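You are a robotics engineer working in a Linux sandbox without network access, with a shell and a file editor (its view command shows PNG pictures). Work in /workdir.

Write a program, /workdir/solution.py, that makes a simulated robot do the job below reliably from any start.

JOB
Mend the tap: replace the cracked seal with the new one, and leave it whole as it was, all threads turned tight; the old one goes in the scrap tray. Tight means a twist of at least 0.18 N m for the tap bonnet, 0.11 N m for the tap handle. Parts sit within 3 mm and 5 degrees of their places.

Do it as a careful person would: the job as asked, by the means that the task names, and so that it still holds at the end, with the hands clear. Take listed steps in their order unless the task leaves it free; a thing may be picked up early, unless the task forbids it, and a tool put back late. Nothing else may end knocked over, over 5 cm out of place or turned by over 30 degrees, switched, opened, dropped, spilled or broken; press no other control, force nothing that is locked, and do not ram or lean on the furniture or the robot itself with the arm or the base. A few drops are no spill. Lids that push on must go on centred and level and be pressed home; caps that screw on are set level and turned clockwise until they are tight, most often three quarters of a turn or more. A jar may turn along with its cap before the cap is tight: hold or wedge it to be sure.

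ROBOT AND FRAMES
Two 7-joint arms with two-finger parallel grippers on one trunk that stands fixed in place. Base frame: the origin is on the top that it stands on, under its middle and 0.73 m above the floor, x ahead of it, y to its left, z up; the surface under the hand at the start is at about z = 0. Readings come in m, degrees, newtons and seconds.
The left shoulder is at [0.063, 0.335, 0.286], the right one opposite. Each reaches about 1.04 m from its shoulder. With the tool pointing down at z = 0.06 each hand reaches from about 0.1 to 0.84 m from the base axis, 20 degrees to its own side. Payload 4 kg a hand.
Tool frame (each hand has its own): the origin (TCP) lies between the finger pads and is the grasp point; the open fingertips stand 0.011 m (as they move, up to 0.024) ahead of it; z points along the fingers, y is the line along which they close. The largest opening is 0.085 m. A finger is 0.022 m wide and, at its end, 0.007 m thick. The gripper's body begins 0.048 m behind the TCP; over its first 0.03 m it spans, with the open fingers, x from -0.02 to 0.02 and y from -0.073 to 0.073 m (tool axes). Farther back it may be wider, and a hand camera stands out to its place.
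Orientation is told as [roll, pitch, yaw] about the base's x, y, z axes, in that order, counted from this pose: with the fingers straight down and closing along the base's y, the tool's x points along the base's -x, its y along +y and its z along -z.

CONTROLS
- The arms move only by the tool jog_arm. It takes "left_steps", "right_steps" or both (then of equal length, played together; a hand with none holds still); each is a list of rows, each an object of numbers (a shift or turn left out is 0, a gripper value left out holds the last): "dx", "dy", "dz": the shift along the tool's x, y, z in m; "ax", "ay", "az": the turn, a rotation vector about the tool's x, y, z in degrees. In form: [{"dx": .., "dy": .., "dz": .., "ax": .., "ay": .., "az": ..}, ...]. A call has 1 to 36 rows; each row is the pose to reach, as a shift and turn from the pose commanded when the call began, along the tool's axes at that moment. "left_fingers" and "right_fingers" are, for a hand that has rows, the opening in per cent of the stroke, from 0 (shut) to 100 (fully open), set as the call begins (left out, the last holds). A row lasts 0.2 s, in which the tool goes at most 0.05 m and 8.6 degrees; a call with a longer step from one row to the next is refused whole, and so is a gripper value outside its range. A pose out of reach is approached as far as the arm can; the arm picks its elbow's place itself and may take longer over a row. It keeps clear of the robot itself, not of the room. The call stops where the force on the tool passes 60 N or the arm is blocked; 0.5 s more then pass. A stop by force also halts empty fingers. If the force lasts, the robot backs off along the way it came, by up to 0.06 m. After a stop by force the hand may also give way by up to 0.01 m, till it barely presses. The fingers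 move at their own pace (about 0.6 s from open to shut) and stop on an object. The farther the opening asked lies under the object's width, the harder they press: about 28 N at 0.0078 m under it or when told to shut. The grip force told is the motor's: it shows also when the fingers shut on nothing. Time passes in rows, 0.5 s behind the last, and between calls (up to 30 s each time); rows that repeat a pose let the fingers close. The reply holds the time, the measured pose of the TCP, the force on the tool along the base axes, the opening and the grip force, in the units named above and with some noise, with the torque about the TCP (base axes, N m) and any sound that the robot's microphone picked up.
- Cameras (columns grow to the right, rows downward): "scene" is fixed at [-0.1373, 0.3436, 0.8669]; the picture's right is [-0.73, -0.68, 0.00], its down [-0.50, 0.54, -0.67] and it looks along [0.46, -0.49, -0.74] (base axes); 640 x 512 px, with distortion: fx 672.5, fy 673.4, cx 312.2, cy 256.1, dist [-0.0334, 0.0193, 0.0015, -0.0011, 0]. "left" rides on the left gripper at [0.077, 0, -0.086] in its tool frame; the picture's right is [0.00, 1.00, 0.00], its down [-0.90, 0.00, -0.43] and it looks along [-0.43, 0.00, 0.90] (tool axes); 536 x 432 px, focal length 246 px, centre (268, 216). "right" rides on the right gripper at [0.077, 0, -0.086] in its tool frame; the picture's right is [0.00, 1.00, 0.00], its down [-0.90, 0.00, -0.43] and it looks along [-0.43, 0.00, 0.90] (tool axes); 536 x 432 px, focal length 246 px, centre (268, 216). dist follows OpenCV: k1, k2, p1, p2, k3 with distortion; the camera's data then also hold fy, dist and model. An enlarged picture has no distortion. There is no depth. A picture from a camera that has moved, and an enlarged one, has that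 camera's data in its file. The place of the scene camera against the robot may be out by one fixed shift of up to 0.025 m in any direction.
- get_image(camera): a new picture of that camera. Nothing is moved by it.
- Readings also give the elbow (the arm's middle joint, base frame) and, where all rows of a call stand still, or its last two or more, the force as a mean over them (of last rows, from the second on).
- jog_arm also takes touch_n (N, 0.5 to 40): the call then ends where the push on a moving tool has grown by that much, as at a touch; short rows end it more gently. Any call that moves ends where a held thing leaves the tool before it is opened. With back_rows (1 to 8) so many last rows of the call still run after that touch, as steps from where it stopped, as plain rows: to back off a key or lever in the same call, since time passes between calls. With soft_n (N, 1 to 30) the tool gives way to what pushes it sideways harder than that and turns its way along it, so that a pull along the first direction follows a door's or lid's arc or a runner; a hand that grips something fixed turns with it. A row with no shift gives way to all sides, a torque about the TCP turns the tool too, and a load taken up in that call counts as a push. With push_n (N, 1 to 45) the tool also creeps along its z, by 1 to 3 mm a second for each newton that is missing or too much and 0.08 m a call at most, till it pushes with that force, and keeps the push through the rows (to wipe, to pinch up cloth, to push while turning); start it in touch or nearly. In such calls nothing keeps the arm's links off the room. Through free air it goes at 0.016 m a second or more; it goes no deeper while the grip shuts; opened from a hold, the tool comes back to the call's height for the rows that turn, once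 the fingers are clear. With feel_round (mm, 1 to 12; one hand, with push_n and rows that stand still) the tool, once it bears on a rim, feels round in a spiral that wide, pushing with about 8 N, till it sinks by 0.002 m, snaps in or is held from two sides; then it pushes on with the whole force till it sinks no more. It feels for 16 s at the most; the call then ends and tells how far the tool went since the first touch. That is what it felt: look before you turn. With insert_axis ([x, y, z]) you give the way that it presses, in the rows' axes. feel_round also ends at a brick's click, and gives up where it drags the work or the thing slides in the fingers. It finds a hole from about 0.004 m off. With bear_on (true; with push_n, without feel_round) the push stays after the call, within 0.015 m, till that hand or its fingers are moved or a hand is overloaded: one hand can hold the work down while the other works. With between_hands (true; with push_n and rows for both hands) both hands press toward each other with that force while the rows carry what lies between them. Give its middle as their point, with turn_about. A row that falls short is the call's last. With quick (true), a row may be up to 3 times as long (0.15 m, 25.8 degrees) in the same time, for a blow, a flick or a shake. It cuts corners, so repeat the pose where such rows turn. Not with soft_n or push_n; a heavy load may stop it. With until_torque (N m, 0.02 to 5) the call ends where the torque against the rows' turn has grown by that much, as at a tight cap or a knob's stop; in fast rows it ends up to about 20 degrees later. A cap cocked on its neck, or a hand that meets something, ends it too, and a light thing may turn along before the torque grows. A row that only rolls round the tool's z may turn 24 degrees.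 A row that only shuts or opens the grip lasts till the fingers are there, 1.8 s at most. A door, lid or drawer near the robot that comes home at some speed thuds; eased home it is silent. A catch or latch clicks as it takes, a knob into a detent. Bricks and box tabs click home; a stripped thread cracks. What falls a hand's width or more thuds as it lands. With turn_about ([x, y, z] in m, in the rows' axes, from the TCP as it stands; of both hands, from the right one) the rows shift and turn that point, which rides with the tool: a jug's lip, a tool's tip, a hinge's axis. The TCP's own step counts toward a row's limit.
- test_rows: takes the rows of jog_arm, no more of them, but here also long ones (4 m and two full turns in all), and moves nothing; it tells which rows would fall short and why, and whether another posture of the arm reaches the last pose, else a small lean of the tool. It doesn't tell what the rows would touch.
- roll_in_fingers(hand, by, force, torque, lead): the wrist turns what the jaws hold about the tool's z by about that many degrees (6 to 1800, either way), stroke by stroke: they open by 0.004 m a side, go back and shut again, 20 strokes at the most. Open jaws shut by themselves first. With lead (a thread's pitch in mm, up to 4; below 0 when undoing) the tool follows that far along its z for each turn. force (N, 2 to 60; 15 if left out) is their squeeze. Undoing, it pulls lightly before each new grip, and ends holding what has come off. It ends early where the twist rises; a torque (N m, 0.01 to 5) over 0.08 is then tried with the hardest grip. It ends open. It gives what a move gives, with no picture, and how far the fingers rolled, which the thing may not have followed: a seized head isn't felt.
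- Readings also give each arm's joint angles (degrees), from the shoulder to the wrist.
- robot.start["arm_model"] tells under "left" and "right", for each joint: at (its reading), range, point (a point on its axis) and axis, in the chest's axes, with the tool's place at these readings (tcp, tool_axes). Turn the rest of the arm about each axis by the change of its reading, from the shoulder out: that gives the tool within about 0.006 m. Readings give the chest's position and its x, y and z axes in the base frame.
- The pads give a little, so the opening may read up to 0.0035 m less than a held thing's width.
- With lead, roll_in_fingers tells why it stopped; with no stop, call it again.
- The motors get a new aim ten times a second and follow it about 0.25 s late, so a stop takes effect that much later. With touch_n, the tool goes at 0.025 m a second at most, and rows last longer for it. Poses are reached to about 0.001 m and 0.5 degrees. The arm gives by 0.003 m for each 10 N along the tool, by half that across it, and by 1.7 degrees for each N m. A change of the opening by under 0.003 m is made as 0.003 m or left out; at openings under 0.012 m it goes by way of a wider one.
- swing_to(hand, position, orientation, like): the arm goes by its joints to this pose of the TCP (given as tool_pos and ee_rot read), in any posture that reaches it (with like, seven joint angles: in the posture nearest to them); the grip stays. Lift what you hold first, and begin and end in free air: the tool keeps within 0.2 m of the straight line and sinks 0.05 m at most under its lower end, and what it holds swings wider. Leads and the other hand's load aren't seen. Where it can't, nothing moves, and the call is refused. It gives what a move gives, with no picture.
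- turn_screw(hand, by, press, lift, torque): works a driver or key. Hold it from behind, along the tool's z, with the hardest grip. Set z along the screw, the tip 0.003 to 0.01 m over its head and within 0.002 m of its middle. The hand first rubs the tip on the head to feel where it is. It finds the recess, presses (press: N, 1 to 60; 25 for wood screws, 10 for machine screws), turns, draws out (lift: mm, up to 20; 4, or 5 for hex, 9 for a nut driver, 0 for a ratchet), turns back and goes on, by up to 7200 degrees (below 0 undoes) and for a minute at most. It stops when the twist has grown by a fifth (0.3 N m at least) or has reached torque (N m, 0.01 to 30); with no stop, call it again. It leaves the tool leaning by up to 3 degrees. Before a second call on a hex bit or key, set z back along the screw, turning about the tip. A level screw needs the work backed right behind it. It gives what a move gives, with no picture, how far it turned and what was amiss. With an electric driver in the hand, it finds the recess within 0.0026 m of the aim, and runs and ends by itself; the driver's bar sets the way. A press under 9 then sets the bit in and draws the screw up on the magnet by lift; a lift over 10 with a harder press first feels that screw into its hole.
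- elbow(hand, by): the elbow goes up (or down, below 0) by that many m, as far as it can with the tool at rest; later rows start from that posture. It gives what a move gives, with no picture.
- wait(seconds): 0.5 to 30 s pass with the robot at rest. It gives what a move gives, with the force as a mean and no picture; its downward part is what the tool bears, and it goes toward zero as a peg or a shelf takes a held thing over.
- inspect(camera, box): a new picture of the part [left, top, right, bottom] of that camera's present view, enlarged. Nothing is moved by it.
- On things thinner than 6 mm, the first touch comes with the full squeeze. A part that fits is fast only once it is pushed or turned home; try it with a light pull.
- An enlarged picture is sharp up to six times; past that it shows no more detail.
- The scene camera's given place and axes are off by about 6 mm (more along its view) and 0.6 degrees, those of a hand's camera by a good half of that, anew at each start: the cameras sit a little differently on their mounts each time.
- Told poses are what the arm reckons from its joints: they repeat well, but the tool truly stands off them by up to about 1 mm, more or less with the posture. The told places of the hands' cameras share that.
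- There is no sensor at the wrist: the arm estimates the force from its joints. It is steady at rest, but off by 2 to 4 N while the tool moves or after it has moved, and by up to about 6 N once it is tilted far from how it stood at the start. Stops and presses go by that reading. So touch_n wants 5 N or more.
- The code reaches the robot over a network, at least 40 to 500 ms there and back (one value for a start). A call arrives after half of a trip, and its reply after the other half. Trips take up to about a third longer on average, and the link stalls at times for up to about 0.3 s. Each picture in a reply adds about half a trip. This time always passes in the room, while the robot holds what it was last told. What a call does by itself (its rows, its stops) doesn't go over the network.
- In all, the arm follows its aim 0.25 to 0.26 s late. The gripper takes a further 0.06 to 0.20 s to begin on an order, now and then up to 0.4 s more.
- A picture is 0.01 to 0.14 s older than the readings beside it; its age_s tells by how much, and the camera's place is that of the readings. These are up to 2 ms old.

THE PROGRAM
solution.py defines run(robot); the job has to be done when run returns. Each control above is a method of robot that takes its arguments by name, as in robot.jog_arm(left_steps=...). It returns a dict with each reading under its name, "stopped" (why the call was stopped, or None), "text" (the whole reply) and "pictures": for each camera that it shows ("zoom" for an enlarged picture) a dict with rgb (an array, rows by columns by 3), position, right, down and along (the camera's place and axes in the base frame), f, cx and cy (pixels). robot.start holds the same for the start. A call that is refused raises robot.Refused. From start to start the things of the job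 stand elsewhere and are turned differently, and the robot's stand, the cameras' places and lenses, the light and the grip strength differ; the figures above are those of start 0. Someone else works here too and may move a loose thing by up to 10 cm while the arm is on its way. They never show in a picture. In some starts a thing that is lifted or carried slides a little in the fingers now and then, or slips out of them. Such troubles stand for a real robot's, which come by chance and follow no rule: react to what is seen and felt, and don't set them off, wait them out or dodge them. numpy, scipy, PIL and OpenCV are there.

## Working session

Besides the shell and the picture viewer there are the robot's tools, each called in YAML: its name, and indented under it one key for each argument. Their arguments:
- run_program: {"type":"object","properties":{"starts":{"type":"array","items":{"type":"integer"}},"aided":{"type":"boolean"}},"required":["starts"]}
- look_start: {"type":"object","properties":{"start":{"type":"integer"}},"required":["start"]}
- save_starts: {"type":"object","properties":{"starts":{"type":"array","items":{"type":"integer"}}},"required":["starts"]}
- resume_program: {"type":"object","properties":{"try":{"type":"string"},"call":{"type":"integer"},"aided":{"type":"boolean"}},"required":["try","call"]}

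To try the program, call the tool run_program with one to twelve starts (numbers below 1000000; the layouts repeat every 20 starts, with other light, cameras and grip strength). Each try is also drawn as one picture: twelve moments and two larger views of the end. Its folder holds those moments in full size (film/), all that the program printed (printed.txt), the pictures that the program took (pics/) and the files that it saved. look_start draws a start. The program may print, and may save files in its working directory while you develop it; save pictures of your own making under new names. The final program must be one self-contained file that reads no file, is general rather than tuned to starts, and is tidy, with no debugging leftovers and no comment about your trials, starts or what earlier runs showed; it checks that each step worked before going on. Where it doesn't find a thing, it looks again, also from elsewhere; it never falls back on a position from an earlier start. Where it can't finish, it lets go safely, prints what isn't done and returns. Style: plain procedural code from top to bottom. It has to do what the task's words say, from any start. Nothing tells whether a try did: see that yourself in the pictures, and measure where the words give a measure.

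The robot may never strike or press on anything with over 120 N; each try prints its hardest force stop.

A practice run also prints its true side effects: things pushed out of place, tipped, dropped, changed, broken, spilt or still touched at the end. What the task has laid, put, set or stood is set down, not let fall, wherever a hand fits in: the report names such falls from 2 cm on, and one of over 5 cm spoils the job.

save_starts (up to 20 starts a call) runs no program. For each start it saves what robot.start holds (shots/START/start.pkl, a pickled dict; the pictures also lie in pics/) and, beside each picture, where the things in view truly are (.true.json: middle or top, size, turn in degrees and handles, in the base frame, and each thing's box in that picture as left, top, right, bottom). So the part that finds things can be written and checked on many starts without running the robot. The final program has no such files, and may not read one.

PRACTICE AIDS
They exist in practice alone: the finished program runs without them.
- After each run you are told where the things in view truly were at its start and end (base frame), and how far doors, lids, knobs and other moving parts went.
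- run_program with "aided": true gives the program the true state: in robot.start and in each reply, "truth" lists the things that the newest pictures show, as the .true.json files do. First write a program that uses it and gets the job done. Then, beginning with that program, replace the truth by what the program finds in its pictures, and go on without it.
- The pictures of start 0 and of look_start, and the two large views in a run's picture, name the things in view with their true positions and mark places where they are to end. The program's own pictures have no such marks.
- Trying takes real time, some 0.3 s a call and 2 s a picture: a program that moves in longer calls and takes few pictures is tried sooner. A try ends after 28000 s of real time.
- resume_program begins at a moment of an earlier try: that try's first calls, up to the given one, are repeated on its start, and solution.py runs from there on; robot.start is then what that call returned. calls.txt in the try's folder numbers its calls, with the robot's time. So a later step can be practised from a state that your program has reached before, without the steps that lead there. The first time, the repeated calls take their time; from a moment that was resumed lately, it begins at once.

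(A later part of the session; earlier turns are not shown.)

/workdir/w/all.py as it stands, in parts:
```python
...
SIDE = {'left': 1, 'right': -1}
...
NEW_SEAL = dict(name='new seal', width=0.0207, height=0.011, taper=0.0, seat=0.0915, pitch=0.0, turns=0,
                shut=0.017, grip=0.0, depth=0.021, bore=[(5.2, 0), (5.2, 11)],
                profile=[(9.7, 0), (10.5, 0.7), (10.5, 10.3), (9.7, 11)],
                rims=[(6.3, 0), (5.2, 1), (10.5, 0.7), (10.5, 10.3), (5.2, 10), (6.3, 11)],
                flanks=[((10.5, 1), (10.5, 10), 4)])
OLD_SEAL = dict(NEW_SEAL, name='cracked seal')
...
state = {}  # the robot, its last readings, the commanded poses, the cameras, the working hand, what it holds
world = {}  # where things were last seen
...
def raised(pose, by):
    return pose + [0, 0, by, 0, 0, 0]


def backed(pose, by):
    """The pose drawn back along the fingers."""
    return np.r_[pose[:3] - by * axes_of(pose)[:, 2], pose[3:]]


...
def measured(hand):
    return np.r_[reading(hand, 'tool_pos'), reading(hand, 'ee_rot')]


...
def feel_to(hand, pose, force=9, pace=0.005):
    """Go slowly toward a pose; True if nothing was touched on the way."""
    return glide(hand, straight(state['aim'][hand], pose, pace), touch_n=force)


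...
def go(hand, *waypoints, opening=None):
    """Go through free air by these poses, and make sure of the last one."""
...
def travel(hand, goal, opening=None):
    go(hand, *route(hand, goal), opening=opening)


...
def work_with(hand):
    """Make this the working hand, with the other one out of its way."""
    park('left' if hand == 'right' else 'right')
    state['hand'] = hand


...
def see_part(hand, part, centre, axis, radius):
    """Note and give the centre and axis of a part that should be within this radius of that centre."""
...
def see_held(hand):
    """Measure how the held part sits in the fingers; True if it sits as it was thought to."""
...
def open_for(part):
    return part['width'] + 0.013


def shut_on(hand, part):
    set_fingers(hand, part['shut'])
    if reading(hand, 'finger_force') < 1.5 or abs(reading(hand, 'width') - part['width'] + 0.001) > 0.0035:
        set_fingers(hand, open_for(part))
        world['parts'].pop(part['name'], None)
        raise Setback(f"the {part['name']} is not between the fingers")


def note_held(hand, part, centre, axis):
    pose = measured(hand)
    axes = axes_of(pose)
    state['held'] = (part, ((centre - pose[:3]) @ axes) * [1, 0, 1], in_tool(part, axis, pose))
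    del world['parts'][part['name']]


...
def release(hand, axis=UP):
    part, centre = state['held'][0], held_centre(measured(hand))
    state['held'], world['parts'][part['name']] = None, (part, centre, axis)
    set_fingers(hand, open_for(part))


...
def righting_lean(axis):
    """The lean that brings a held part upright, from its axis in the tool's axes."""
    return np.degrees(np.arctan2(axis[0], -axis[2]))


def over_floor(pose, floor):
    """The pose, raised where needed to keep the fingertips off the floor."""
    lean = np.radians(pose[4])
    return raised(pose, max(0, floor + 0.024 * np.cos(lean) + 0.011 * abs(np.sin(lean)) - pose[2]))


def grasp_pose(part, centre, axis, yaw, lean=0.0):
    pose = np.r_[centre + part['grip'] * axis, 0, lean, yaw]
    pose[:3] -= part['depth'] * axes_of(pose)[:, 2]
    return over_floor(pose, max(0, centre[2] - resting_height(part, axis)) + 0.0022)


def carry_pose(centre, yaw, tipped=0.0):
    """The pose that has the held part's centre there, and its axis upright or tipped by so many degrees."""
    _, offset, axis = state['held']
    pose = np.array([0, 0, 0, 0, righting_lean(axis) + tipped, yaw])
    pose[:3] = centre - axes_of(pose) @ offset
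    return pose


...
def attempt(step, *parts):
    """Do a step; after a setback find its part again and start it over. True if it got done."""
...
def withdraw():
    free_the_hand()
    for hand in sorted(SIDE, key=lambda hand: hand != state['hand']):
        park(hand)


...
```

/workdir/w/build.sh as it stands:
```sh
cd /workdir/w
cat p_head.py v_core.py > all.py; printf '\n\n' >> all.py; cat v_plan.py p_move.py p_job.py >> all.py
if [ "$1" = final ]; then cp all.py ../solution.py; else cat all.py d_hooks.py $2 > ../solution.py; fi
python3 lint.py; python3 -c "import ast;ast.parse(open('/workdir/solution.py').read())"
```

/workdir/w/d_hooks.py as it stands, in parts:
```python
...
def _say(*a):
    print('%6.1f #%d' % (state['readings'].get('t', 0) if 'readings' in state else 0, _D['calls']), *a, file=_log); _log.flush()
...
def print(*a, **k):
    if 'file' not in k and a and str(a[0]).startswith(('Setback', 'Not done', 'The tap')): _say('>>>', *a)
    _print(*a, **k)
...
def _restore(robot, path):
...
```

run_program:
  starts: [66,67,73,76,77,78,79,86,87,92,93,96]
  aided: false

```text
start 66: the program ran to its end; ended at 657 s after 353 calls; force stops 0; side effects: none; picture: runs/041_start66/film.png
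truly, at the start (base frame, m): new seal middle [0.256, 0.282, 0.006], turned 162.0 degrees; tap bonnet middle [0.32, 0.08, 0.089], turned -90.0 degrees; tap handle middle [0.32, 0.08, 0.154], turned -90.0 degrees; drip scrap top [0.28, -0.257, 0.004], turned -82.0 degrees; leaflet middle [0.588, -0.209, 0.133], turned -91.0 degrees; handle rest middle [0.21, -0.053, 0.017], turned -53.0 degrees; scrap tray middle [0.28, -0.257, 0.013], turned -82.0 degrees
truly, at the end (base frame, m): new seal middle [0.32, 0.08, 0.091], turned -136.0 degrees; tap bonnet middle [0.32, 0.08, 0.089], turned -106.0 degrees; tap handle middle [0.32, 0.08, 0.154], turned -79.0 degrees
Setback: the bonnet is not where it should be.
451 stopped in row 5 (right hand): the torque grew by the amount asked; the commanded pose is now the me []
463 stopped in row 8 (right hand): the torque grew by the amount asked; the commanded pose is now the me []
574 stopped in row 8 (right hand): the torque grew by the amount asked; the commanded pose is now the me []
629 stopped in row 5 (right hand): the torque grew by the amount asked; the commanded pose is now the me []
The tap is mended.

start 67: the program ran to its end; ended at 620 s after 335 calls; force stops 0; side effects: none; picture: runs/041_start67/film.png
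truly, at the start (base frame, m): new seal middle [0.19, 0.024, 0.006], turned 90.0 degrees; tap bonnet middle [0.22, 0.13, 0.089], turned -90.0 degrees; tap handle middle [0.22, 0.13, 0.154], turned -90.0 degrees; drip scrap top [0.242, -0.185, 0.004], turned -63.0 degrees; leaflet middle [0.5, -0.232, 0.133], turned -93.0 degrees; handle rest middle [0.3, -0.019, 0.017], turned -110.0 degrees; scrap tray middle [0.242, -0.185, 0.013], turned -63.0 degrees
truly, at the end (base frame, m): tap bonnet middle [0.22, 0.13, 0.089], turned -107.0 degrees; tap handle middle [0.22, 0.13, 0.154], turned -81.0 degrees; cracked seal middle [0.246, -0.185, 0.01], turned -90.0 degrees; drip scrap top [0.242, -0.185, 0.004], turned -63.0 degrees
596 stopped in row 8 (right hand): the torque grew by the amount asked; the commanded pose is now the me []
The tap is mended.

start 73: the program ran to its end; ended at 735 s after 368 calls; force stops 0; side effects: none; picture: runs/041_start73/film.png
truly, at the start (base frame, m): new seal middle [0.243, 0.218, 0.006], turned -176.0 degrees; tap bonnet middle [0.27, 0.08, 0.089], turned -90.0 degrees; tap handle middle [0.27, 0.08, 0.154], turned -90.0 degrees; drip scrap top [0.245, -0.182, 0.004], turned -96.0 degrees; leaflet middle [0.496, -0.265, 0.133], turned -95.0 degrees; scrap tray middle [0.245, -0.182, 0.013], turned -96.0 degrees; handle rest middle [0.204, -0.049, 0.017], turned -76.0 degrees
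truly, at the end (base frame, m): tap bonnet middle [0.27, 0.08, 0.089], turned -106.0 degrees; tap handle middle [0.27, 0.08, 0.154], turned -82.0 degrees; cracked seal middle [0.247, -0.183, 0.01], turned -90.0 degrees; drip scrap top [0.245, -0.182, 0.004], turned -96.0 degrees
Setback: the handle does not get down to its place.
703 stopped in row 8 (right hand): the torque grew by the amount asked; the commanded pose is now the me []
The tap is mended.

start 76: the program ran to its end; ended at 714 s after 338 calls; force stops 0; side effects: none; picture: runs/041_start76/film.png
truly, at the start (base frame, m): new seal middle [0.311, 0.286, 0.006], turned -171.0 degrees; tap bonnet middle [0.17, 0.13, 0.089], turned -90.0 degrees; tap handle middle [0.17, 0.13, 0.154], turned -90.0 degrees; leaflet middle [0.424, -0.154, 0.133], turned -94.0 degrees; tap spares carton middle [0.46, 0.55, 0.028], turned -98.0 degrees
truly, at the end (base frame, m): tap bonnet middle [0.17, 0.13, 0.089], turned -110.0 degrees; tap handle middle [0.17, 0.13, 0.154], turned -86.0 degrees; cracked seal middle [0.211, -0.21, 0.01], turned -90.0 degrees; drip scrap top [0.209, -0.21, 0.004], turned -111.0 degrees; tap spares carton middle [0.46, 0.55, 0.028], turned -98.0 degrees
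610 stopped in row 8 (right hand): the torque grew by the amount asked; the commanded pose is now the me []
The tap is mended.

start 77: the program ran to its end; ended at 848 s after 447 calls; force stops 0; side effects: none; picture: runs/041_start77/film.png
truly, at the start (base frame, m): new seal middle [0.138, 0.263, 0.006], turned 29.0 degrees; tap bonnet middle [0.22, 0.18, 0.089], turned -90.0 degrees; tap handle middle [0.22, 0.18, 0.154], turned -90.0 degrees; drip scrap top [0.246, -0.161, 0.004], turned -70.0 degrees; leaflet middle [0.479, -0.09, 0.133], turned -98.0 degrees; handle rest middle [0.241, 0.014, 0.017], turned -101.0 degrees; scrap tray middle [0.246, -0.161, 0.013], turned -70.0 degrees
truly, at the end (base frame, m): new seal middle [0.22, 0.18, 0.091], turned 74.0 degrees; tap bonnet middle [0.22, 0.18, 0.089], turned -55.0 degrees; tap handle middle [0.22, 0.18, 0.154], turned -85.0 degrees; cracked seal middle [0.246, -0.161, 0.01], turned 107.0 degrees; drip scrap top [0.246, -0.161, 0.004], turned -70.0 degrees
399 stopped in row 10 (right hand): the held thing left the tool; the commanded pose is now the measured ['heard: thud']
Setback: the bonnet has slipped out of the fingers.
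451 stopped in row 8 (right hand): the held thing left the tool; the commanded pose is now the measured  []
Setback: the bonnet has slipped out of the fingers.
822 stopped in row 8 (right hand): the torque grew by the amount asked; the commanded pose is now the me []
The tap is mended.

start 78: the program ran to its end; ended at 647 s after 361 calls; force stops 0; side effects: none; picture: runs/041_start78/film.png
truly, at the start (base frame, m): new seal middle [0.344, 0.264, 0.006], turned -58.0 degrees; tap bonnet middle [0.32, 0.08, 0.089], turned -90.0 degrees; tap handle middle [0.32, 0.08, 0.154], turned -90.0 degrees; drip scrap top [0.303, -0.243, 0.004], turned -125.0 degrees; leaflet middle [0.59, -0.26, 0.133], turned -81.0 degrees; scrap tray middle [0.303, -0.243, 0.013], turned -125.0 degrees; handle rest middle [0.204, 0.047, 0.017], turned -124.0 degrees
truly, at the end (base frame, m): tap bonnet middle [0.32, 0.08, 0.089], turned 163.0 degrees; tap handle middle [0.32, 0.08, 0.154], turned -82.0 degrees; cracked seal middle [0.305, -0.243, 0.01], turned -120.0 degrees; drip scrap top [0.303, -0.244, 0.004], turned -125.0 degrees
623 stopped in row 8 (right hand): the torque grew by the amount asked; the commanded pose is now the me []
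The tap is mended.

start 79: the program ran to its end; ended at 723 s after 376 calls; force stops 0; side effects: none; picture: runs/041_start79/film.png
truly, at the start (base frame, m): new seal middle [0.168, 0.253, 0.006], turned 86.0 degrees; tap bonnet middle [0.22, 0.08, 0.089], turned -90.0 degrees; tap handle middle [0.22, 0.08, 0.154], turned -90.0 degrees; drip scrap top [0.252, -0.236, 0.004], turned -99.0 degrees; leaflet middle [0.494, -0.272, 0.133], turned -106.0 degrees; handle rest middle [0.192, -0.054, 0.017], turned -52.0 degrees; scrap tray middle [0.252, -0.236, 0.013], turned -99.0 degrees; tap spares carton middle [0.51, 0.5, 0.028], turned -98.0 degrees
truly, at the end (base frame, m): new seal middle [0.22, 0.079, 0.091], turned 42.0 degrees; tap bonnet middle [0.22, 0.08, 0.089], turned -107.0 degrees; tap handle middle [0.22, 0.08, 0.154], turned -82.0 degrees; cracked seal middle [0.254, -0.237, 0.01], turned -77.0 degrees; drip scrap top [0.252, -0.236, 0.004], turned -99.0 degrees
367 stopped in row 9 (right hand): the held thing left the tool; the commanded pose is now the measured  ['heard: thud']
Setback: the new seal has slipped out of the fingers.
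692 stopped in row 8 (right hand): the torque grew by the amount asked; the commanded pose is now the me []
The tap is mended.

start 86: the program ran to its end; ended at 670 s after 343 calls; force stops 0; side effects: none; picture: runs/041_start86/film.png
truly, at the start (base frame, m): new seal middle [0.256, 0.282, 0.006], turned 162.0 degrees; tap bonnet middle [0.32, 0.08, 0.089], turned -90.0 degrees; tap handle middle [0.32, 0.08, 0.154], turned -90.0 degrees; drip scrap top [0.28, -0.257, 0.004], turned -82.0 degrees; leaflet middle [0.588, -0.209, 0.133], turned -91.0 degrees; handle rest middle [0.21, -0.053, 0.017], turned -53.0 degrees; scrap tray middle [0.28, -0.257, 0.013], turned -82.0 degrees
truly, at the end (base frame, m): tap bonnet middle [0.32, 0.08, 0.089], turned 15.0 degrees; tap handle middle [0.32, 0.08, 0.154], turned -87.0 degrees; cracked seal middle [0.283, -0.256, 0.01], turned -105.0 degrees; drip scrap top [0.28, -0.257, 0.004], turned -82.0 degrees
639 stopped in row 8 (right hand): the torque grew by the amount asked; the commanded pose is now the me []
The tap is mended.

start 87: the program ran to its end; ended at 650 s after 344 calls; force stops 0; side effects: none; picture: runs/041_start87/film.png
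truly, at the start (base frame, m): new seal middle [0.19, 0.024, 0.006], turned 89.0 degrees; tap bonnet middle [0.22, 0.13, 0.089], turned -90.0 degrees; tap handle middle [0.22, 0.13, 0.154], turned -90.0 degrees; drip scrap top [0.242, -0.185, 0.004], turned -63.0 degrees; leaflet middle [0.5, -0.232, 0.133], turned -93.0 degrees; handle rest middle [0.3, -0.019, 0.017], turned -110.0 degrees
truly, at the end (base frame, m): tap bonnet middle [0.22, 0.13, 0.089], turned 5.0 degrees; tap handle middle [0.22, 0.13, 0.154], turned -82.0 degrees; cracked seal middle [0.243, -0.185, 0.01], turned -90.0 degrees; drip scrap top [0.242, -0.185, 0.004], turned -63.0 degrees
415 stopped in row 7 (right hand): the torque grew by the amount asked; the commanded pose is now the me []
455 stopped in row 6 (right hand): the torque grew by the amount asked; the commanded pose is now the me []
625 stopped in row 8 (right hand): the torque grew by the amount asked; the commanded pose is now the me []
The tap is mended.

start 92: the program ran to its end; ended at 629 s after 324 calls; force stops 0; side effects: none; picture: runs/041_start92/film.png
truly, at the start (base frame, m): new seal middle [0.102, 0.173, 0.006], turned 116.0 degrees; tap bonnet middle [0.17, 0.13, 0.089], turned -90.0 degrees; tap handle middle [0.17, 0.13, 0.154], turned -90.0 degrees; drip scrap top [0.216, -0.16, 0.004], turned -123.0 degrees; leaflet middle [0.455, -0.241, 0.133], turned -82.0 degrees; tap spares carton middle [0.46, 0.55, 0.028], turned -98.0 degrees
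truly, at the end (base frame, m): tap bonnet middle [0.17, 0.13, 0.089], turned -101.0 degrees; tap handle middle [0.17, 0.13, 0.154], turned -80.0 degrees; cracked seal middle [0.217, -0.161, 0.01], turned -105.0 degrees; drip scrap top [0.216, -0.16, 0.004], turned -123.0 degrees; tap spares carton middle [0.46, 0.55, 0.028], turned -98.0 degrees
604 stopped in row 8 (right hand): the torque grew by the amount asked; the commanded pose is now the me []
The tap is mended.

start 93: the program ran to its end; ended at 712 s after 378 calls; force stops 0; side effects: none; picture: runs/041_start93/film.png
truly, at the start (base frame, m): new seal middle [0.243, 0.218, 0.006], turned -176.0 degrees; tap bonnet middle [0.27, 0.08, 0.089], turned -90.0 degrees; tap handle middle [0.27, 0.08, 0.154], turned -90.0 degrees; drip scrap top [0.245, -0.182, 0.004], turned -96.0 degrees; leaflet middle [0.496, -0.265, 0.133], turned -95.0 degrees; handle rest middle [0.204, -0.049, 0.017], turned -76.0 degrees; scrap tray middle [0.245, -0.182, 0.013], turned -96.0 degrees
truly, at the end (base frame, m): tap bonnet middle [0.27, 0.08, 0.089], turned -107.0 degrees; tap handle middle [0.27, 0.08, 0.154], turned -85.0 degrees; cracked seal middle [0.247, -0.182, 0.01], turned -90.0 degrees; drip scrap top [0.245, -0.182, 0.004], turned -96.0 degrees
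9, 60.5]']
563  ['head pan, tilt: [-0.9, 60.5]']
564  ['head pan, tilt: [-0.9, 60.5]']
565  ['head pan, tilt: [-0.9, 60.5]']
568  ['head pan, tilt: [-0.9, 60.5]']
570  ['head pan, tilt: [-0.9, 60.5]']
572  ['head pan, tilt: [-0.9, 60.5]']
575  ['head pan, tilt: [-0.9, 60.5]']
576  ['head pan, tilt: [-0.9, 60.5]']
580  ['head pan, tilt: [-0.9, 60.5]']
582  ['head pan, tilt: [-0.9, 60.5]']
584  ['head pan, tilt: [-0.9, 60.5]']
586  ['head pan, tilt: [-0.9, 60.5]']
589  ['head pan, tilt: [-0.9, 60.5]']
590  ['head pan, tilt: [-0.9, 60.5]']
593  ['head pan, tilt: [-0.9, 60.5]']
596  ['head pan, tilt: [-0.9, 60.5]']
597  ['head pan, tilt: [-0.9, 60.5]']
599  ['head pan, tilt: [-0.9, 60.5]']
602  ['head pan, tilt: [-0.9, 60.5]']
603  ['head pan, tilt: [-0.9, 60.5]']
606  ['head pan, tilt: [-0.9, 60.5]']
609  ['head pan, tilt: [-0.9, 60.5]']
610  ['head pan, tilt: [-0.9, 60.5]']
612  ['head pan, tilt: [-0.9, 60.5]']
615  ['head pan, tilt: [-0.9, 60.5]']
616  ['head pan, tilt: [-0.9, 60.5]']
619  ['head pan, tilt: [-0.9, 60.5]']
622  ['head pan, tilt: [-0.9, 60.5]']
624  ['head pan, tilt: [-0.9, 60.5]']
626  ['head pan, tilt: [-0.9, 60.5]']
629  ['head pan, tilt: [-0.9, 60.5]']
631  ['head pan, tilt: [-0.9, 60.5]']
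634  ['head pan, tilt: [-0.9, 60.5]']
637  ['head pan, tilt: [-0.9, 60.5]']
638  ['head pan, tilt: [-0.9, 60.5]']
640  ['head pan, tilt: [-0.9, 60.5]']
643  ['head pan, tilt: [-0.9, 60.5]']
644  ['head pan, tilt: [-0.9, 60.5]']
647  ['head pan, tilt: [-0.9, 60.5]']
650  ['head pan, tilt: [-0.9, 60.5]']
651  ['head pan, tilt: [-0.9, 60.5]']
654  ['head pan, tilt: [-0.9, 60.5]']
657  ['head pan, tilt: [-0.9, 60.5]']
658  ['head pan, tilt: [-0.9, 60.5]']
660  ['head pan, tilt: [-0.9, 60.5]']
663  ['head pan, tilt: [-0.9, 60.5]']
664  ['head pan, tilt: [-0.9, 60.5]']
667  ['head pan, tilt: [-0.9, 60.5]']
670  ['head pan, tilt: [-0.9, 60.5]']
671  ['head pan, tilt: [-0.9, 60.5]']
673  ['head pan, tilt: [-0.9, 60.5]']
676  ['head pan, tilt: [-0.9, 60.5]']
678  ['head pan, tilt: [-0.9, 60.5]']
680  ['head pan, tilt: [-0.9, 60.5]']
683  ['head pan, tilt: [-0.9, 60.5]']
684  ['head pan, tilt: [-0.9, 60.5]']
688  ['head pan, tilt: [-0.9, 60.5]']
690  ['head pan, tilt: [-0.9, 60.5]']
692  ['head pan, tilt: [-0.9, 60.5]']
694  ['head pan, tilt: [-0.9, 60.5]']
696  ['head pan, tilt: [-0.9, 60.5]']
699  ['head pan, tilt: [-0.9, 60.5]']
700  ['head pan, tilt: [-0.9, 60.5]']
The tap is mended.
701  ['head pan, tilt: [-0.9, 60.5]']
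706  ['head pan, tilt: [-0.9, 60.5]']

start 96: the program ran to its end; ended at 717 s after 336 calls; force stops 0; side effects: none; picture: runs/041_start96/film.png
truly, at the start (base frame, m): new seal middle [0.311, 0.287, 0.006], turned -171.0 degrees; tap bonnet middle [0.17, 0.13, 0.089], turned -90.0 degrees; tap handle middle [0.17, 0.13, 0.154], turned -90.0 degrees; drip scrap top [0.209, -0.21, 0.004], turned -111.0 degrees; leaflet middle [0.424, -0.154, 0.133], turned -94.0 degrees
truly, at the end (base frame, m): tap bonnet middle [0.17, 0.13, 0.089], turned -105.0 degrees; tap handle middle [0.17, 0.13, 0.154], turned -81.0 degrees; cracked seal middle [0.21, -0.21, 0.01], turned -90.0 degrees; drip scrap top [0.209, -0.21, 0.004], turned -111.0 degrees; tap spares carton middle [0.46, 0.55, 0.028], turned -98.0 degrees
682 stopped in row 8 (right hand): the torque grew by the amount asked; the commanded pose is now the me []
The tap is mended.
```

```bash
cd /workdir; grep -n -E "in_tray|see cracked|>>>|twist|stud " runs/041_start66/log.txt | cut -c1-200; echo; grep -n -B14 -A25 ">>> Setback" runs/041_start66/log.txt | cut -c1-220
```

```text
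152: 280.8 #139 see cracked seal match 0.81 [319.6, 80.5, 91.6] [0.01, -0.0, 1.0] moved [-0.2, 0.7, 0.1] err None 018_see_cracked_seal
155: 284.5 #142 see cracked seal match 0.75 [319.4, 80.3, 91.7] [0.01, -0.0, 1.0] moved [-0.2, -0.2, 0.1] err None 019_see_cracked_seal
166: 296.7 #152 in_tray True [280.2, -256.6, 9.5]
170: 305.1 #156 see cracked seal match 0.93 [281.5, -256.6, 9.5] [0.0, -0.0, 1.0] moved [1.3, -0.0, 0.0] err None 023_see_cracked_seal
172: 305.1 #157 in_tray True [281.5, -256.6, 9.5]
175: 305.1 #157 put_on_stud ['new seal']
198: 338.3 #178 stud new seal match 0.80 over seat [0.1, -0.1, 0.2] err None 029_stud_new_seal
201: 338.3 #179 put_on_stud ['bonnet']
206: 342.2 #182 >>> Setback: the bonnet is not where it should be.
258: 371.5 #202 put_on_stud ['bonnet']
310: 470.4 #252 twist 0.29
312: 472.4 #254 twist 0.14
315: 475.8 #257 twist 0.47
317: 477.8 #259 twist 0.07
321: 479.7 #262 stud bonnet match 0.72 over seat [0.4, -0.0, -1.6] err None 069_stud_bonnet
324: 479.7 #263 put_on_stud ['handle']
403: 635.8 #340 twist 0.59
405: 638.2 #342 twist 0.11
408: 641.8 #345 twist 0.69
410: 644.0 #347 twist 0.07
414: 645.9 #350 stud handle match 0.91 over seat [-0.1, 0.3, -0.5] err None 074_stud_handle
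415: 645.9 #350 >>> The tap is mended.

192- 329.8 #173   jog r bring_ove 2 [319.3, 79.8, 165.6] [-0.1, 0.0, 0.0] F [-0.5, -1.2, 1.1] Tz 0.07 w 18.4 7.9 el 0.58  
193- 330.9 #174   jog r feel_to 19 [319.2, 79.5, 111.7] [-0.1, 0.1, 0.0] F [-0.7, -1.4, 3.5] Tz 0.15 w 20.4 17.6 el 0.56  
194- 335.2 #175   jog r set_finge 1 [319.4, 79.5, 110.6] [-0.1, 0.1, 0.0] F [0.0, -0.6, 2.1] Tz 0.13 w 33.6 0.0 el 0.56  
195- 336.4 #175 check_seated ['right', 'new seal']
196- 336.4 #176   jog r check_sea 3 [319.5, 79.5, 166.3] [0.0, 0.1, 0.0] F [-0.3, 0.2, -1.0] Tz -0.03 w 33.6 0.1 el 0.58  
197- 337.5 #177   jog r check_sea 1 [319.4, 79.5, 165.9] [-0.1, 0.1, 0.0] F [-0.4, 0.2, -1.0] Tz -0.03 w 33.6 0.0 el 0.58  
198- 338.3 #178 stud new seal match 0.80 over seat [0.1, -0.1, 0.2] err None 029_stud_new_seal
199- 338.3 #178 STEP ['bonnet']
200- 338.3 #179 plan right [320.0, 80.0, 106.0] [0.0, 0.0, 20.0] cost 4.6
201- 338.3 #179 put_on_stud ['bonnet']
202- 338.3 #179 pick_up ['bonnet']
203- 338.3 #180 plan right [357.0, -76.0, 28.0] [0.0, 0.0, -15.0] cost 0.1
204- 338.3 #181   jog r travel 10 [357.0, -76.1, 77.2] [-0.1, -0.2, -14.9] F [1.1, -1.0, 0.9] Tz 0.16 w 46.8 0.1 el 0.61  
205- 342.2 #182 see bonnet match 0.00 [356.7, -76.1, 11.5] [0.0, -0.0, 1.0] moved [0.0, 0.0, 0.0] err None 030_see_bonnet
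206: 342.2 #182 >>> Setback: the bonnet is not where it should be.
207- 342.2 #182 free_the_hand []
208- 342.2 #183   jog r feel_to 12 [356.7, -75.9, 137.5] [0.0, -0.2, -14.9] F [0.1, -0.1, -0.7] Tz 0.06 w 46.8 0.1 el 0.64  
209- 345.3 #183 look_for ['bonnet']
210- 345.3 #184   jog r overlook 10 [352.3, -150.7, 383.5] [0.3, 23.9, -6.0] F [1.2, 0.6, 1.5] Tz 0.01 w 59.5 0.2 el 0.67  
211- 347.9 #185 wide 031_wide_right
212- 347.9 #186   jog l overlook 15 [351.7, 249.2, 382.0] [0.2, 23.7, 11.1] F [1.0, -1.5, -0.6] Tz -0.04 w 59.5 0.0 el 0.69  
213- 351.6 #187 wide 032_wide_left
214- 351.6 #188   jog r overlook 5 [390.2, -149.2, 419.7] [0.0, 0.0, -6.0] F [-0.3, -1.2, 0.0] Tz 0.07 w 59.5 0.1 el 0.7  
215- 353.2 #189 wide 033_wide_right
216- 353.2 #190   jog l overlook 5 [390.6, 250.3, 419.9] [0.1, 0.4, 11.6] F [-1.4, -0.3, 2.1] Tz -0.07 w 59.5 0.1 el 0.71  
217- 354.9 #191 wide 034_wide_left
218- 354.9 #191 peaks [([434.0, -82.0], 0.57), ([246.0, 168.0], 0.19), ([230.0, 194.0], 0.11), ([434.0, -52.0], 0.11)]
219- 354.9 #191 identify ['bonnet']
220- 354.9 #192   jog l travel 13 [279.1, 550.6, 420.5] [-0.1, 0.1, 100.3] F [0.6, -3.0, -0.2] Tz -0.08 w 59.5 0.1 el 0.71  
221- 359.1 #193 plan right [434.0, -82.0, 130.0] [0.0, 0.0, -15.0] cost 0.5
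222- 359.1 #194   jog r travel 9 [434.1, -82.6, 129.2] [0.2, 0.0, -15.1] F [-0.8, -0.5, 0.7] Tz 0.12 w 59.5 0.0 el 0.63  
223- 361.6 #195 see bonnet match 0.88 [431.8, -77.4, 11.5] [0.0, -0.0, 1.0] moved [-2.2, 4.6, 0.0] err None 035_see_bonnet
224- 361.6 #195 see bonnet match 0.38 [429.8, -78.0, 17.1] [0.75, -0.66, 0.0] moved [-4.2, 4.0, -0.0] err None 036_see_bonnet
225- 361.6 #195 see bonnet match 0.55 [430.6, -77.2, 11.5] [0.0, -0.0, -1.0] moved [-3.4, 4.8, 0.0] err None 037_see_bonnet
226- 361.6 #195 see bonnet match 0.88 [432.4, -77.5, 9.7] [0.01, -0.01, 1.0] moved [0.6, -0.1, -1.8] err None 038_see_bonnet
227- 361.6 #196 plan right [434.0, -82.0, 130.0] [0.0, 0.0, -60.0] cost 0.4
228- 361.6 #197   jog r travel 7 [433.8, -81.4, 130.0] [0.1, 0.1, -59.9] F [-0.9, -1.0, 1.0] Tz -0.01 w 59.5 0.0 el 0.61  
229- 366.3 #198 see bonnet match 0.82 [431.8, -76.8, 11.5] [0.0, -0.0, 1.0] moved [-2.2, 5.2, 0.0] err None 039_see_bonnet
230- 366.3 #198 see bonnet match 0.39 [433.8, -78.2, 17.1] [0.78, -0.63, 0.0] moved [-0.2, 3.8, 0.0] err None 040_see_bonnet
231- 366.3 #198 see bonnet match 0.50 [431.2, -75.7, 11.5] [-0.0, -0.0, -1.0] moved [-2.8, 6.3, -0.0] err None 041_see_bonnet
```

```bash
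cd /workdir; grep -n -B14 -A45 ">>> Setback" runs/041_start73/log.txt | cut -c1-220
```

```text
87- 173.1 #83   jog r stroke 7 [269.9, 79.8, 184.3] [-0.1, -0.1, -100.2] F [-0.7, 0.3, 2.6] Tz 0.31 w 44.0 0.0 el 0.65  
88- 176.7 #84   jog r set_finge 1 [270.1, 79.2, 184.2] [0.0, -0.2, -100.1] F [-2.6, 0.3, 1.1] Tz 0.21 w 30.5 34.2 el 0.65  
89- 178.0 #85   jog r stroke 9 [270.5, 80.1, 184.5] [0.0, -0.3, 20.4] F [-2.7, 3.1, -6.9] Tz 0.2 w 30.5 34.3 el 0.6  
90- 180.9 #86   jog r stroke 7 [270.7, 79.8, 184.9] [-0.4, 0.0, -100.5] F [-1.3, 0.4, 2.1] Tz 0.23 w 43.2 0.0 el 0.65  
91- 184.4 #87   jog r set_finge 1 [270.0, 80.0, 184.7] [-0.4, 0.0, -99.7] F [-2.2, 0.1, 2.4] Tz 0.33 w 30.0 34.6 el 0.65  
92- 185.5 #88   jog r stroke 9 [271.0, 79.8, 187.7] [0.1, -0.1, 20.0] F [-1.4, -0.8, 0.4] Tz 0.24 w 30.0 34.6 el 0.61  
93- 188.4 #89   jog r feel_to 3 [270.1, 79.3, 202.9] [0.1, -0.1, 20.0] F [0.2, 1.9, 1.4] Tz -0.01 w 30.0 34.8 el 0.61  
94- 189.7 #89 put_aside ['right', 'right']
95- 189.7 #89 peaks [([164.0, 164.0], 0.37), ([454.0, 144.0], 0.32), ([468.0, 62.0], 0.31), ([328.0, 226.0], 0.3), ([134.0, 124.0], 0.28), ([134.0, 74.0], 0.25)]
96- 189.7 #90 plan right [165.0, 164.0, 64.0] [0.0, -0.1, 0.0] cost 0.0
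97- 189.7 #91   jog r travel 10 [164.6, 164.3, 103.5] [0.1, 0.0, -0.1] F [-1.0, -1.2, 0.7] Tz 0.44 w 30.0 35.0 el 0.57  
98- 193.3 #92 held handle match 0.81 [0.3, 0.5, 23.8] [-0.6, -0.1] was [0.9, 0.0, 24.2] [-0.1, 0.1] err None 014_held_handle
99- 193.3 #93   jog r bring_ove 2 [164.3, 163.4, 103.1] [0.0, -0.7, -0.1] F [-1.5, -0.7, 0.9] Tz 0.18 w 30.0 35.0 el 0.57  
100- 194.8 #94   jog r feel_to 15 [164.1, 163.5, 79.5] [0.0, -0.7, -0.1] F [-1.2, 0.1, 2.7] Tz 0.41 w 30.5 34.6 el 0.56 stopped in row 10 (right hand): the force on the tool changed by as much as was asked; the commanded
101: 197.5 #94 >>> Setback: the handle does not get down to its place.
102- 197.5 #94 free_the_hand []
103- 197.5 #95   jog r feel_to 13 [164.4, 163.0, 139.9] [0.0, -0.7, -0.1] F [-0.8, -0.8, 1.2] Tz 0.2 w 30.5 34.6 el 0.58  
104- 200.8 #96 held handle match 0.80 [1.2, 0.2, 40.1] [-1.1, 0.2] was [0.3, 0.5, 23.8] [-0.6, -0.1] err None 015_held_handle
105- 200.8 #96 put_aside ['right', 'right']
106- 200.8 #96 peaks [([454.0, 144.0], 0.32), ([468.0, 62.0], 0.31), ([328.0, 226.0], 0.3), ([132.0, 80.0], 0.26), ([322.0, -52.0], 0.23), ([490.0, 108.0], 0.2)]
107- 200.8 #97 plan right [454.0, 144.0, 80.0] [0.0, -1.1, 0.0] cost 0.0
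108- 200.8 #98   jog r travel 15 [454.3, 144.3, 119.0] [-0.1, -1.2, 0.0] F [-1.2, 0.1, 0.4] Tz 0.28 w 30.5 34.5 el 0.51  
109- 206.2 #99 held handle match 0.79 [1.0, 0.4, 40.1] [-1.0, 0.3] was [1.2, 0.2, 40.1] [-1.1, 0.2] err None 016_held_handle
110- 206.2 #100   jog r bring_ove 2 [454.0, 144.5, 119.0] [-0.1, -1.2, 0.0] F [-1.2, 0.0, 0.3] Tz 0.28 w 30.5 34.6 el 0.51  
111- 207.7 #101   jog r feel_to 15 [454.1, 144.2, 79.7] [0.2, -0.8, 0.1] F [0.2, -0.5, 1.5] Tz 0.32 w 30.5 34.8 el 0.49 stopped in row 15 (right hand): the force on the tool changed by as much as was asked; the commanded
112- 211.6 #102   jog r set_finge 1 [454.1, 144.2, 79.6] [0.2, -0.8, 0.1] F [0.3, -0.7, 1.4] Tz 0.32 w 43.5 0.0 el 0.49  
113- 212.9 #103   jog r set_down 3 [453.9, 144.5, 129.9] [0.2, -0.8, 0.1] F [0.2, -0.9, 1.4] Tz 0.35 w 43.5 0.1 el 0.51  
114- 214.2 #104 see handle match 0.92 [453.9, 144.7, 39.5] [0.0, 0.0, 1.0] moved [-0.1, 0.7, 0.0] err None 017_see_handle
115- 214.2 #104 look_for ['handle']
116- 214.2 #105   jog r overlook 14 [351.7, -149.7, 384.0] [-0.1, 23.9, -5.9] F [-0.5, 0.9, 1.2] Tz 0.34 w 60.5 0.1 el 0.65  
117- 218.1 #106 wide 018_wide_right
118- 218.1 #107   jog l overlook 15 [351.9, 250.0, 384.0] [0.2, 24.0, 11.6] F [1.1, 0.2, -0.8] Tz 0.15 w 60.5 0.0 el 0.69  
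119- 222.1 #108 wide 019_wide_left
120- 222.1 #109   jog r overlook 5 [390.2, -149.6, 420.1] [-0.3, 0.2, -5.9] F [-0.8, 0.3, 0.7] Tz 0.11 w 60.5 0.1 el 0.69  
121- 224.2 #110 wide 020_wide_right
122- 224.2 #111   jog l overlook 5 [390.0, 250.5, 419.5] [0.1, 0.1, 11.3] F [0.5, 0.0, -0.4] Tz 0.04 w 60.5 0.0 el 0.71  
123- 226.3 #112 wide 021_wide_left
124- 226.3 #112 peaks [([454.0, 146.0], 0.56), ([482.0, 134.0], 0.38), ([478.0, 164.0], 0.31), ([476.0, 194.0], 0.08)]
125- 226.3 #112 identify ['handle']
126- 226.3 #113   jog l travel 13 [279.6, 550.5, 419.4] [0.1, 0.0, 100.1] F [0.7, 0.1, -1.4] Tz 0.1 w 60.5 0.1 el 0.71  
127- 230.8 #114 plan right [454.0, 146.0, 130.0] [0.0, 0.0, 0.0] cost 0.0
128- 230.8 #115   jog r travel 13 [454.9, 145.8, 130.5] [0.1, -0.2, -0.1] F [-1.3, -0.9, 0.8] Tz 0.14 w 60.5 0.1 el 0.51  
129- 234.7 #116 see handle match 0.92 [453.9, 144.7, 39.5] [0.0, 0.0, 1.0] moved [-0.1, -1.3, -0.0] err None 022_see_handle
130- 234.7 #116 see handle match 0.35 [471.5, 124.5, 14.4] [-0.63, 0.77, 0.06] moved [17.5, -21.5, 0.0] err None 023_see_handle
131- 234.7 #116 see handle match 0.33 [452.5, 147.6, 39.5] [0.0, 0.01, -1.0] moved [-1.5, 1.6, -0.0] err None 024_see_handle
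132- 234.7 #116 see handle match 0.93 [453.9, 144.7, 39.4] [0.01, 0.0, 1.0] moved [0.0, -0.0, -0.1] err None 025_see_handle
133- 234.7 #117 plan right [454.0, 146.0, 130.0] [0.0, 0.0, -60.0] cost 0.4
134- 234.7 #118   jog r travel 9 [454.4, 146.3, 130.2] [-0.2, -0.2, -60.0] F [-1.7, -0.5, 3.6] Tz 0.39 w 60.5 0.0 el 0.52  
135- 242.7 #119 see handle match 0.94 [454.2, 144.6, 39.5] [0.0, -0.0, 1.0] moved [0.2, -1.4, -0.0] err None 026_see_handle
136- 242.7 #119 see handle match 0.37 [466.7, 127.6, 14.3] [-0.38, 0.92, 0.06] moved [12.7, -18.4, -0.0] err None 027_see_handle
137- 242.7 #119 see handle match 0.42 [453.6, 146.7, 39.5] [-0.0, -0.0, -1.0] moved [-0.4, 0.7, 0.0] err None 028_see_handle
138- 242.7 #119 see handle match 0.92 [454.2, 144.6, 39.4] [0.0, -0.0, 1.0] moved [-0.0, -0.0, -0.0] err None 029_see_handle
139- 242.7 #120 plan right [454.0, 146.0, 130.0] [0.0, 0.0, -120.0] cost 0.8
140- 242.7 #121   jog r travel 10 [454.6, 145.9, 130.5] [0.0, -0.1, -119.9] F [-0.5, -0.6, 2.1] Tz 0.31 w 60.5 0.0 el 0.54  
141- 250.7 #122 see handle match 0.95 [454.2, 144.3, 39.5] [0.0, -0.0, 1.0] moved [0.2, -1.7, 0.0] err None 030_see_handle
142- 250.7 #122 see handle match 0.40 [449.2, 123.0, 14.3] [0.45, 0.89, 0.06] moved [-4.8, -23.0, -0.0] err None 031_see_handle
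143- 250.7 #122 see handle match 0.42 [456.6, 143.3, 39.5] [0.01, -0.0, -1.0] moved [2.6, -2.7, 0.0] err None 032_see_handle
144- 250.7 #122 see handle match 0.95 [454.2, 144.4, 39.8] [0.0, -0.0, 1.0] moved [0.0, 0.1, 0.2] err None 033_see_handle
145- 250.7 #122 see handle match 0.94 [453.9, 144.7, 39.5] [0.01, 0.0, 1.0] moved [-0.0, -0.0, -0.0] err None 034_see_handle
146- 250.7 #122 see handle match 0.92 [454.2, 144.6, 39.5] [0.0, -0.0, 1.0] moved [0.3, -0.2, 0.0] err None 035_see_handle
```

View /workdir/runs/041_start66/film.png

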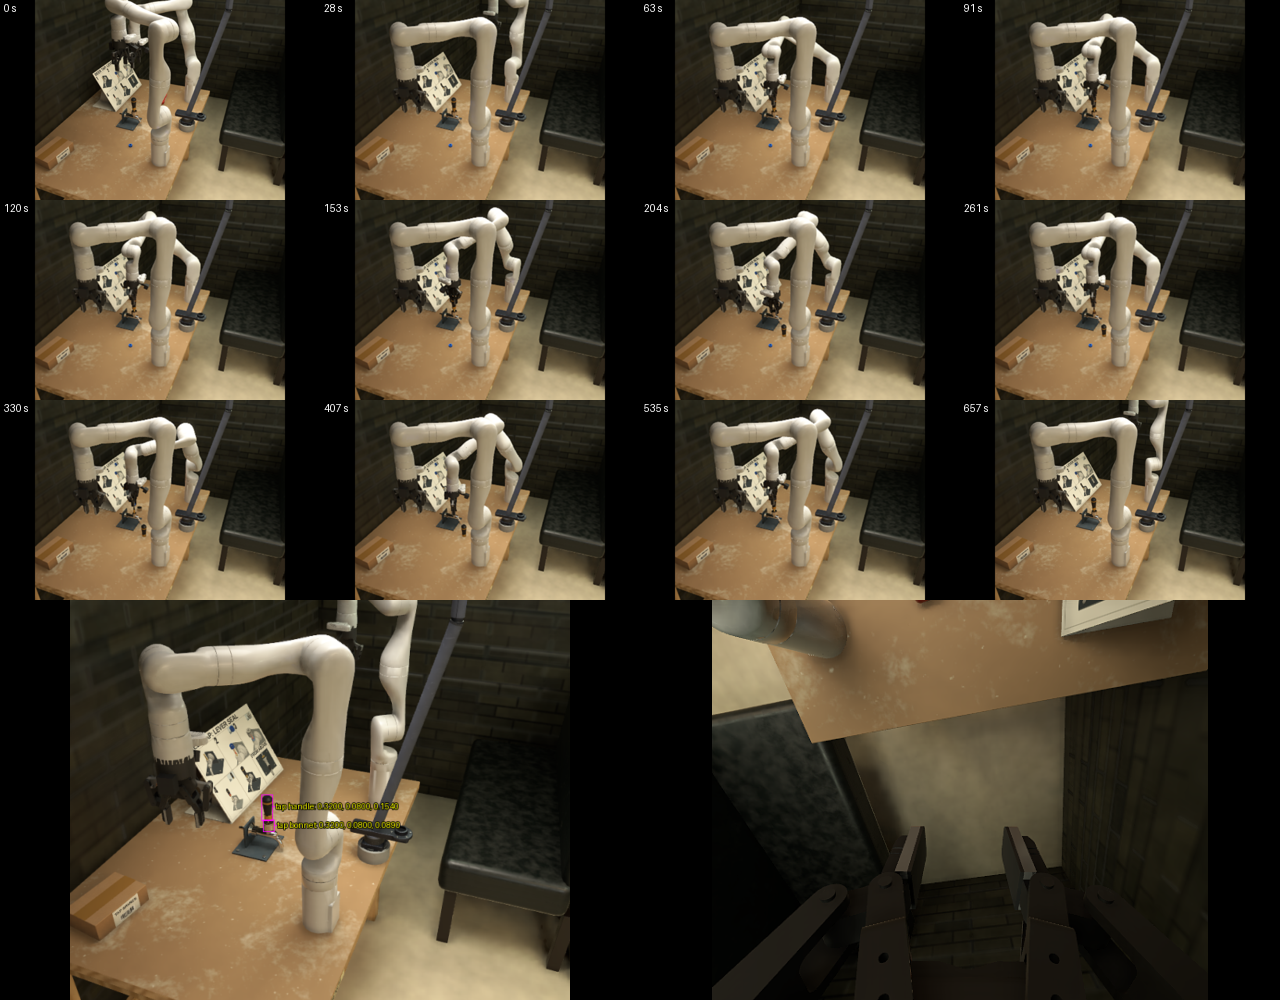

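```bash
cd /workdir/w; sed -n 80,140p d_hooks.py; echo ------; cat e30.py; echo ------; cat e32.py; ls ../runs/041_start78/ck*; cat ../runs/041_start78/log.txt | grep -E "STEP|survey"
```

```text
    world['first places'] = [(named[p['name']], c, a) for p, c, a in w['first places']]
    world['parts'] = {n: (named[n], c, a) for n, (_, c, a) in w['parts'].items()}
def _rest(k):
    steps = [(take_off, HANDLE), (take_off, BONNET), (scrap, OLD_SEAL), (slip_on, NEW_SEAL), (put_back, BONNET), (put_back, HANDLE)][k:]
    while steps and attempt(*steps[0]): steps.pop(0)
    print('The tap: steps left', len(steps)); withdraw()
_run = run
def run(robot):
    try: _run(_Robot(robot))
    except Exception: _say(_tb.format_exc()); print(_tb.format_exc()[-700:])
    _say('tap', _f(world.get('tap', [0]), 1000))
    _log.close()
------
exec(open('/workdir/w/e_lib.py').read()) if False else None
def _resume(robot, path):
    _restore(robot, path); state['readings'] = state['robot'].wait(seconds=0.5); state['aim'] = {k: measured(k) for k in SIDE}
def _break(part, y0):
    hand = world['thread hand']
    travel(hand, raised(stud_pose(part, part['seat'], y0), 0.055), open_for(part)); feel_to(hand, stud_pose(part, part['seat'], y0))
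    stroke(hand, stud_pose(part, part['seat'], y0), stud_pose(part, part['seat'], y0 + 4), rate=2); y0 += 4
    zero = twist_at_rest(hand); shut_on(hand, part); out = []
    for k in range(0, 16):
        jog(hand, [stud_pose(part, part['seat'], y0 + 1.0 * k)] * 2, bound=True)
        t = twist_at_rest(hand); state['robot'].get_image(camera=hand); tr = _true(part['name'])
        out.append('%.1f:%.2f:%s' % (measured(hand)[5] - y0, t - zero, tr and tr['yaw']))
    set_fingers(hand, open_for(part)); print(part['name'], 'zero', zero, twist_at_rest(hand), ' '.join(out))
    go(hand, raised(state['aim'][hand], 0.055))
def run(robot):
    _resume(robot, CK); _break(BONNET, -40)
------
def _resume(robot, path):
    _restore(robot, path); state['readings'] = state['robot'].wait(seconds=0.5); state['aim'] = {k: measured(k) for k in SIDE}
def run(robot):
    _resume(robot, '/workdir/runs/037_start68/ck_%d.pkl' % CK); del world['parts']['new seal']; world['last seen']['new seal'] = np.array([.065, .219, .005])
    print(attempt(slip_on, NEW_SEAL)); withdraw()
../runs/041_start78/ck_135.pkl
../runs/041_start78/ck_157.pkl
../runs/041_start78/ck_180.pkl
../runs/041_start78/ck_274.pkl
../runs/041_start78/ck_32.pkl
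../runs/041_start78/ck_97.pkl
   1.1 #1 STEP []
   7.7 #9 survey [0.322, 0.079, 0.003] [0.304, -0.245, 0.96] [0.346, 0.268, 0.006] wall 0.7600000000000008
  38.4 #28 survey [0.321, 0.078, 0.004] [0.304, -0.243, 0.962] [0.344, 0.263, 0.006] wall 0.7680000000000008
  45.0 #32 STEP ['handle']
 188.6 #97 STEP ['bonnet']
 270.5 #135 STEP ['cracked seal']
 303.1 #157 STEP ['new seal']
 337.2 #180 STEP ['bonnet']
 477.4 #274 STEP ['handle']
```

```bash
cd /workdir/w; cat > e40.py <<'EOF'
def _resume(robot, path):
    _restore(robot, path); state['readings'] = state['robot'].wait(seconds=0.5); state['aim'] = {k: measured(k) for k in SIDE}
def _lay(part, hand, spot, yaw):
    _, c, a = world['parts'][part['name']]
    work_with(hand)
    pose = grasp_pose(part, c, a, yaw, 45)
    travel(hand, backed(pose, 0.05), open_for(part)); c, a = see_part(hand, part, c, a, 0.012)
    pose = grasp_pose(part, c, a, yaw, 45); go(hand, backed(pose, 0.05)); feel_to(hand, pose); shut_on(hand, part); note_held(hand, part, c, a)
    go(hand, raised(pose, 0.05)); see_held(hand)
    lean = righting_lean(state['held'][2]); _say('lean', lean)
    centre = np.r_[spot, 0.0105]; pose = over_floor(carry_pose(centre, yaw, -88), 0)
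    travel(hand, raised(pose, 0.04)); feel_to(hand, pose, pace=0.003); release(hand); go(hand, raised(pose, 0.06))
    del world['parts'][part['name']]; world['last seen'][part['name']] = centre
def run(robot):
    try:
        _resume(robot, '/workdir/runs/041_start78/ck_135.pkl')
        world['tray'] = world['tray'] + [0.03, 0.08, 0.3]
        print('scrap', attempt(scrap, OLD_SEAL), world['tray'])
        _lay(NEW_SEAL, 'left', (0.36, 0.27), 60)
        print('new', attempt(slip_on, NEW_SEAL)); withdraw()
    except Exception: _say(_tb.format_exc()); print(_tb.format_exc()[-900:])
EOF
sh build.sh x e40.py
```

```text
undefined set() unused {None} long [] lines 1517
```

resume_program:
  try: "041_start78"
  call: 135

```text
start 78: the program ran to its end; ended at 413 s after 103 calls; force stops 0; side effects: none; picture: runs/042_start78/film.png
truly, at the start (base frame, m): new seal middle [0.344, 0.264, 0.006], turned -58.0 degrees; tap bonnet middle [0.32, 0.08, 0.089], turned -90.0 degrees; tap handle middle [0.32, 0.08, 0.154], turned -90.0 degrees; drip scrap top [0.303, -0.243, 0.004], turned -125.0 degrees; leaflet middle [0.59, -0.26, 0.133], turned -81.0 degrees; scrap tray middle [0.303, -0.243, 0.013], turned -125.0 degrees; handle rest middle [0.204, 0.047, 0.017], turned -124.0 degrees
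truly, at the end (base frame, m): new seal middle [0.32, 0.081, 0.092], turned -23.0 degrees; tap bonnet middle [0.321, -0.075, 0.012], turned -118.0 degrees; tap handle middle [0.228, 0.192, 0.04], turned -90.0 degrees; cracked seal middle [0.304, -0.243, 0.01], turned -136.0 degrees; drip scrap top [0.303, -0.243, 0.004], turned -125.0 degrees
scrap True [ 0.30366445 -0.24276513  0.96007031]
new True
```

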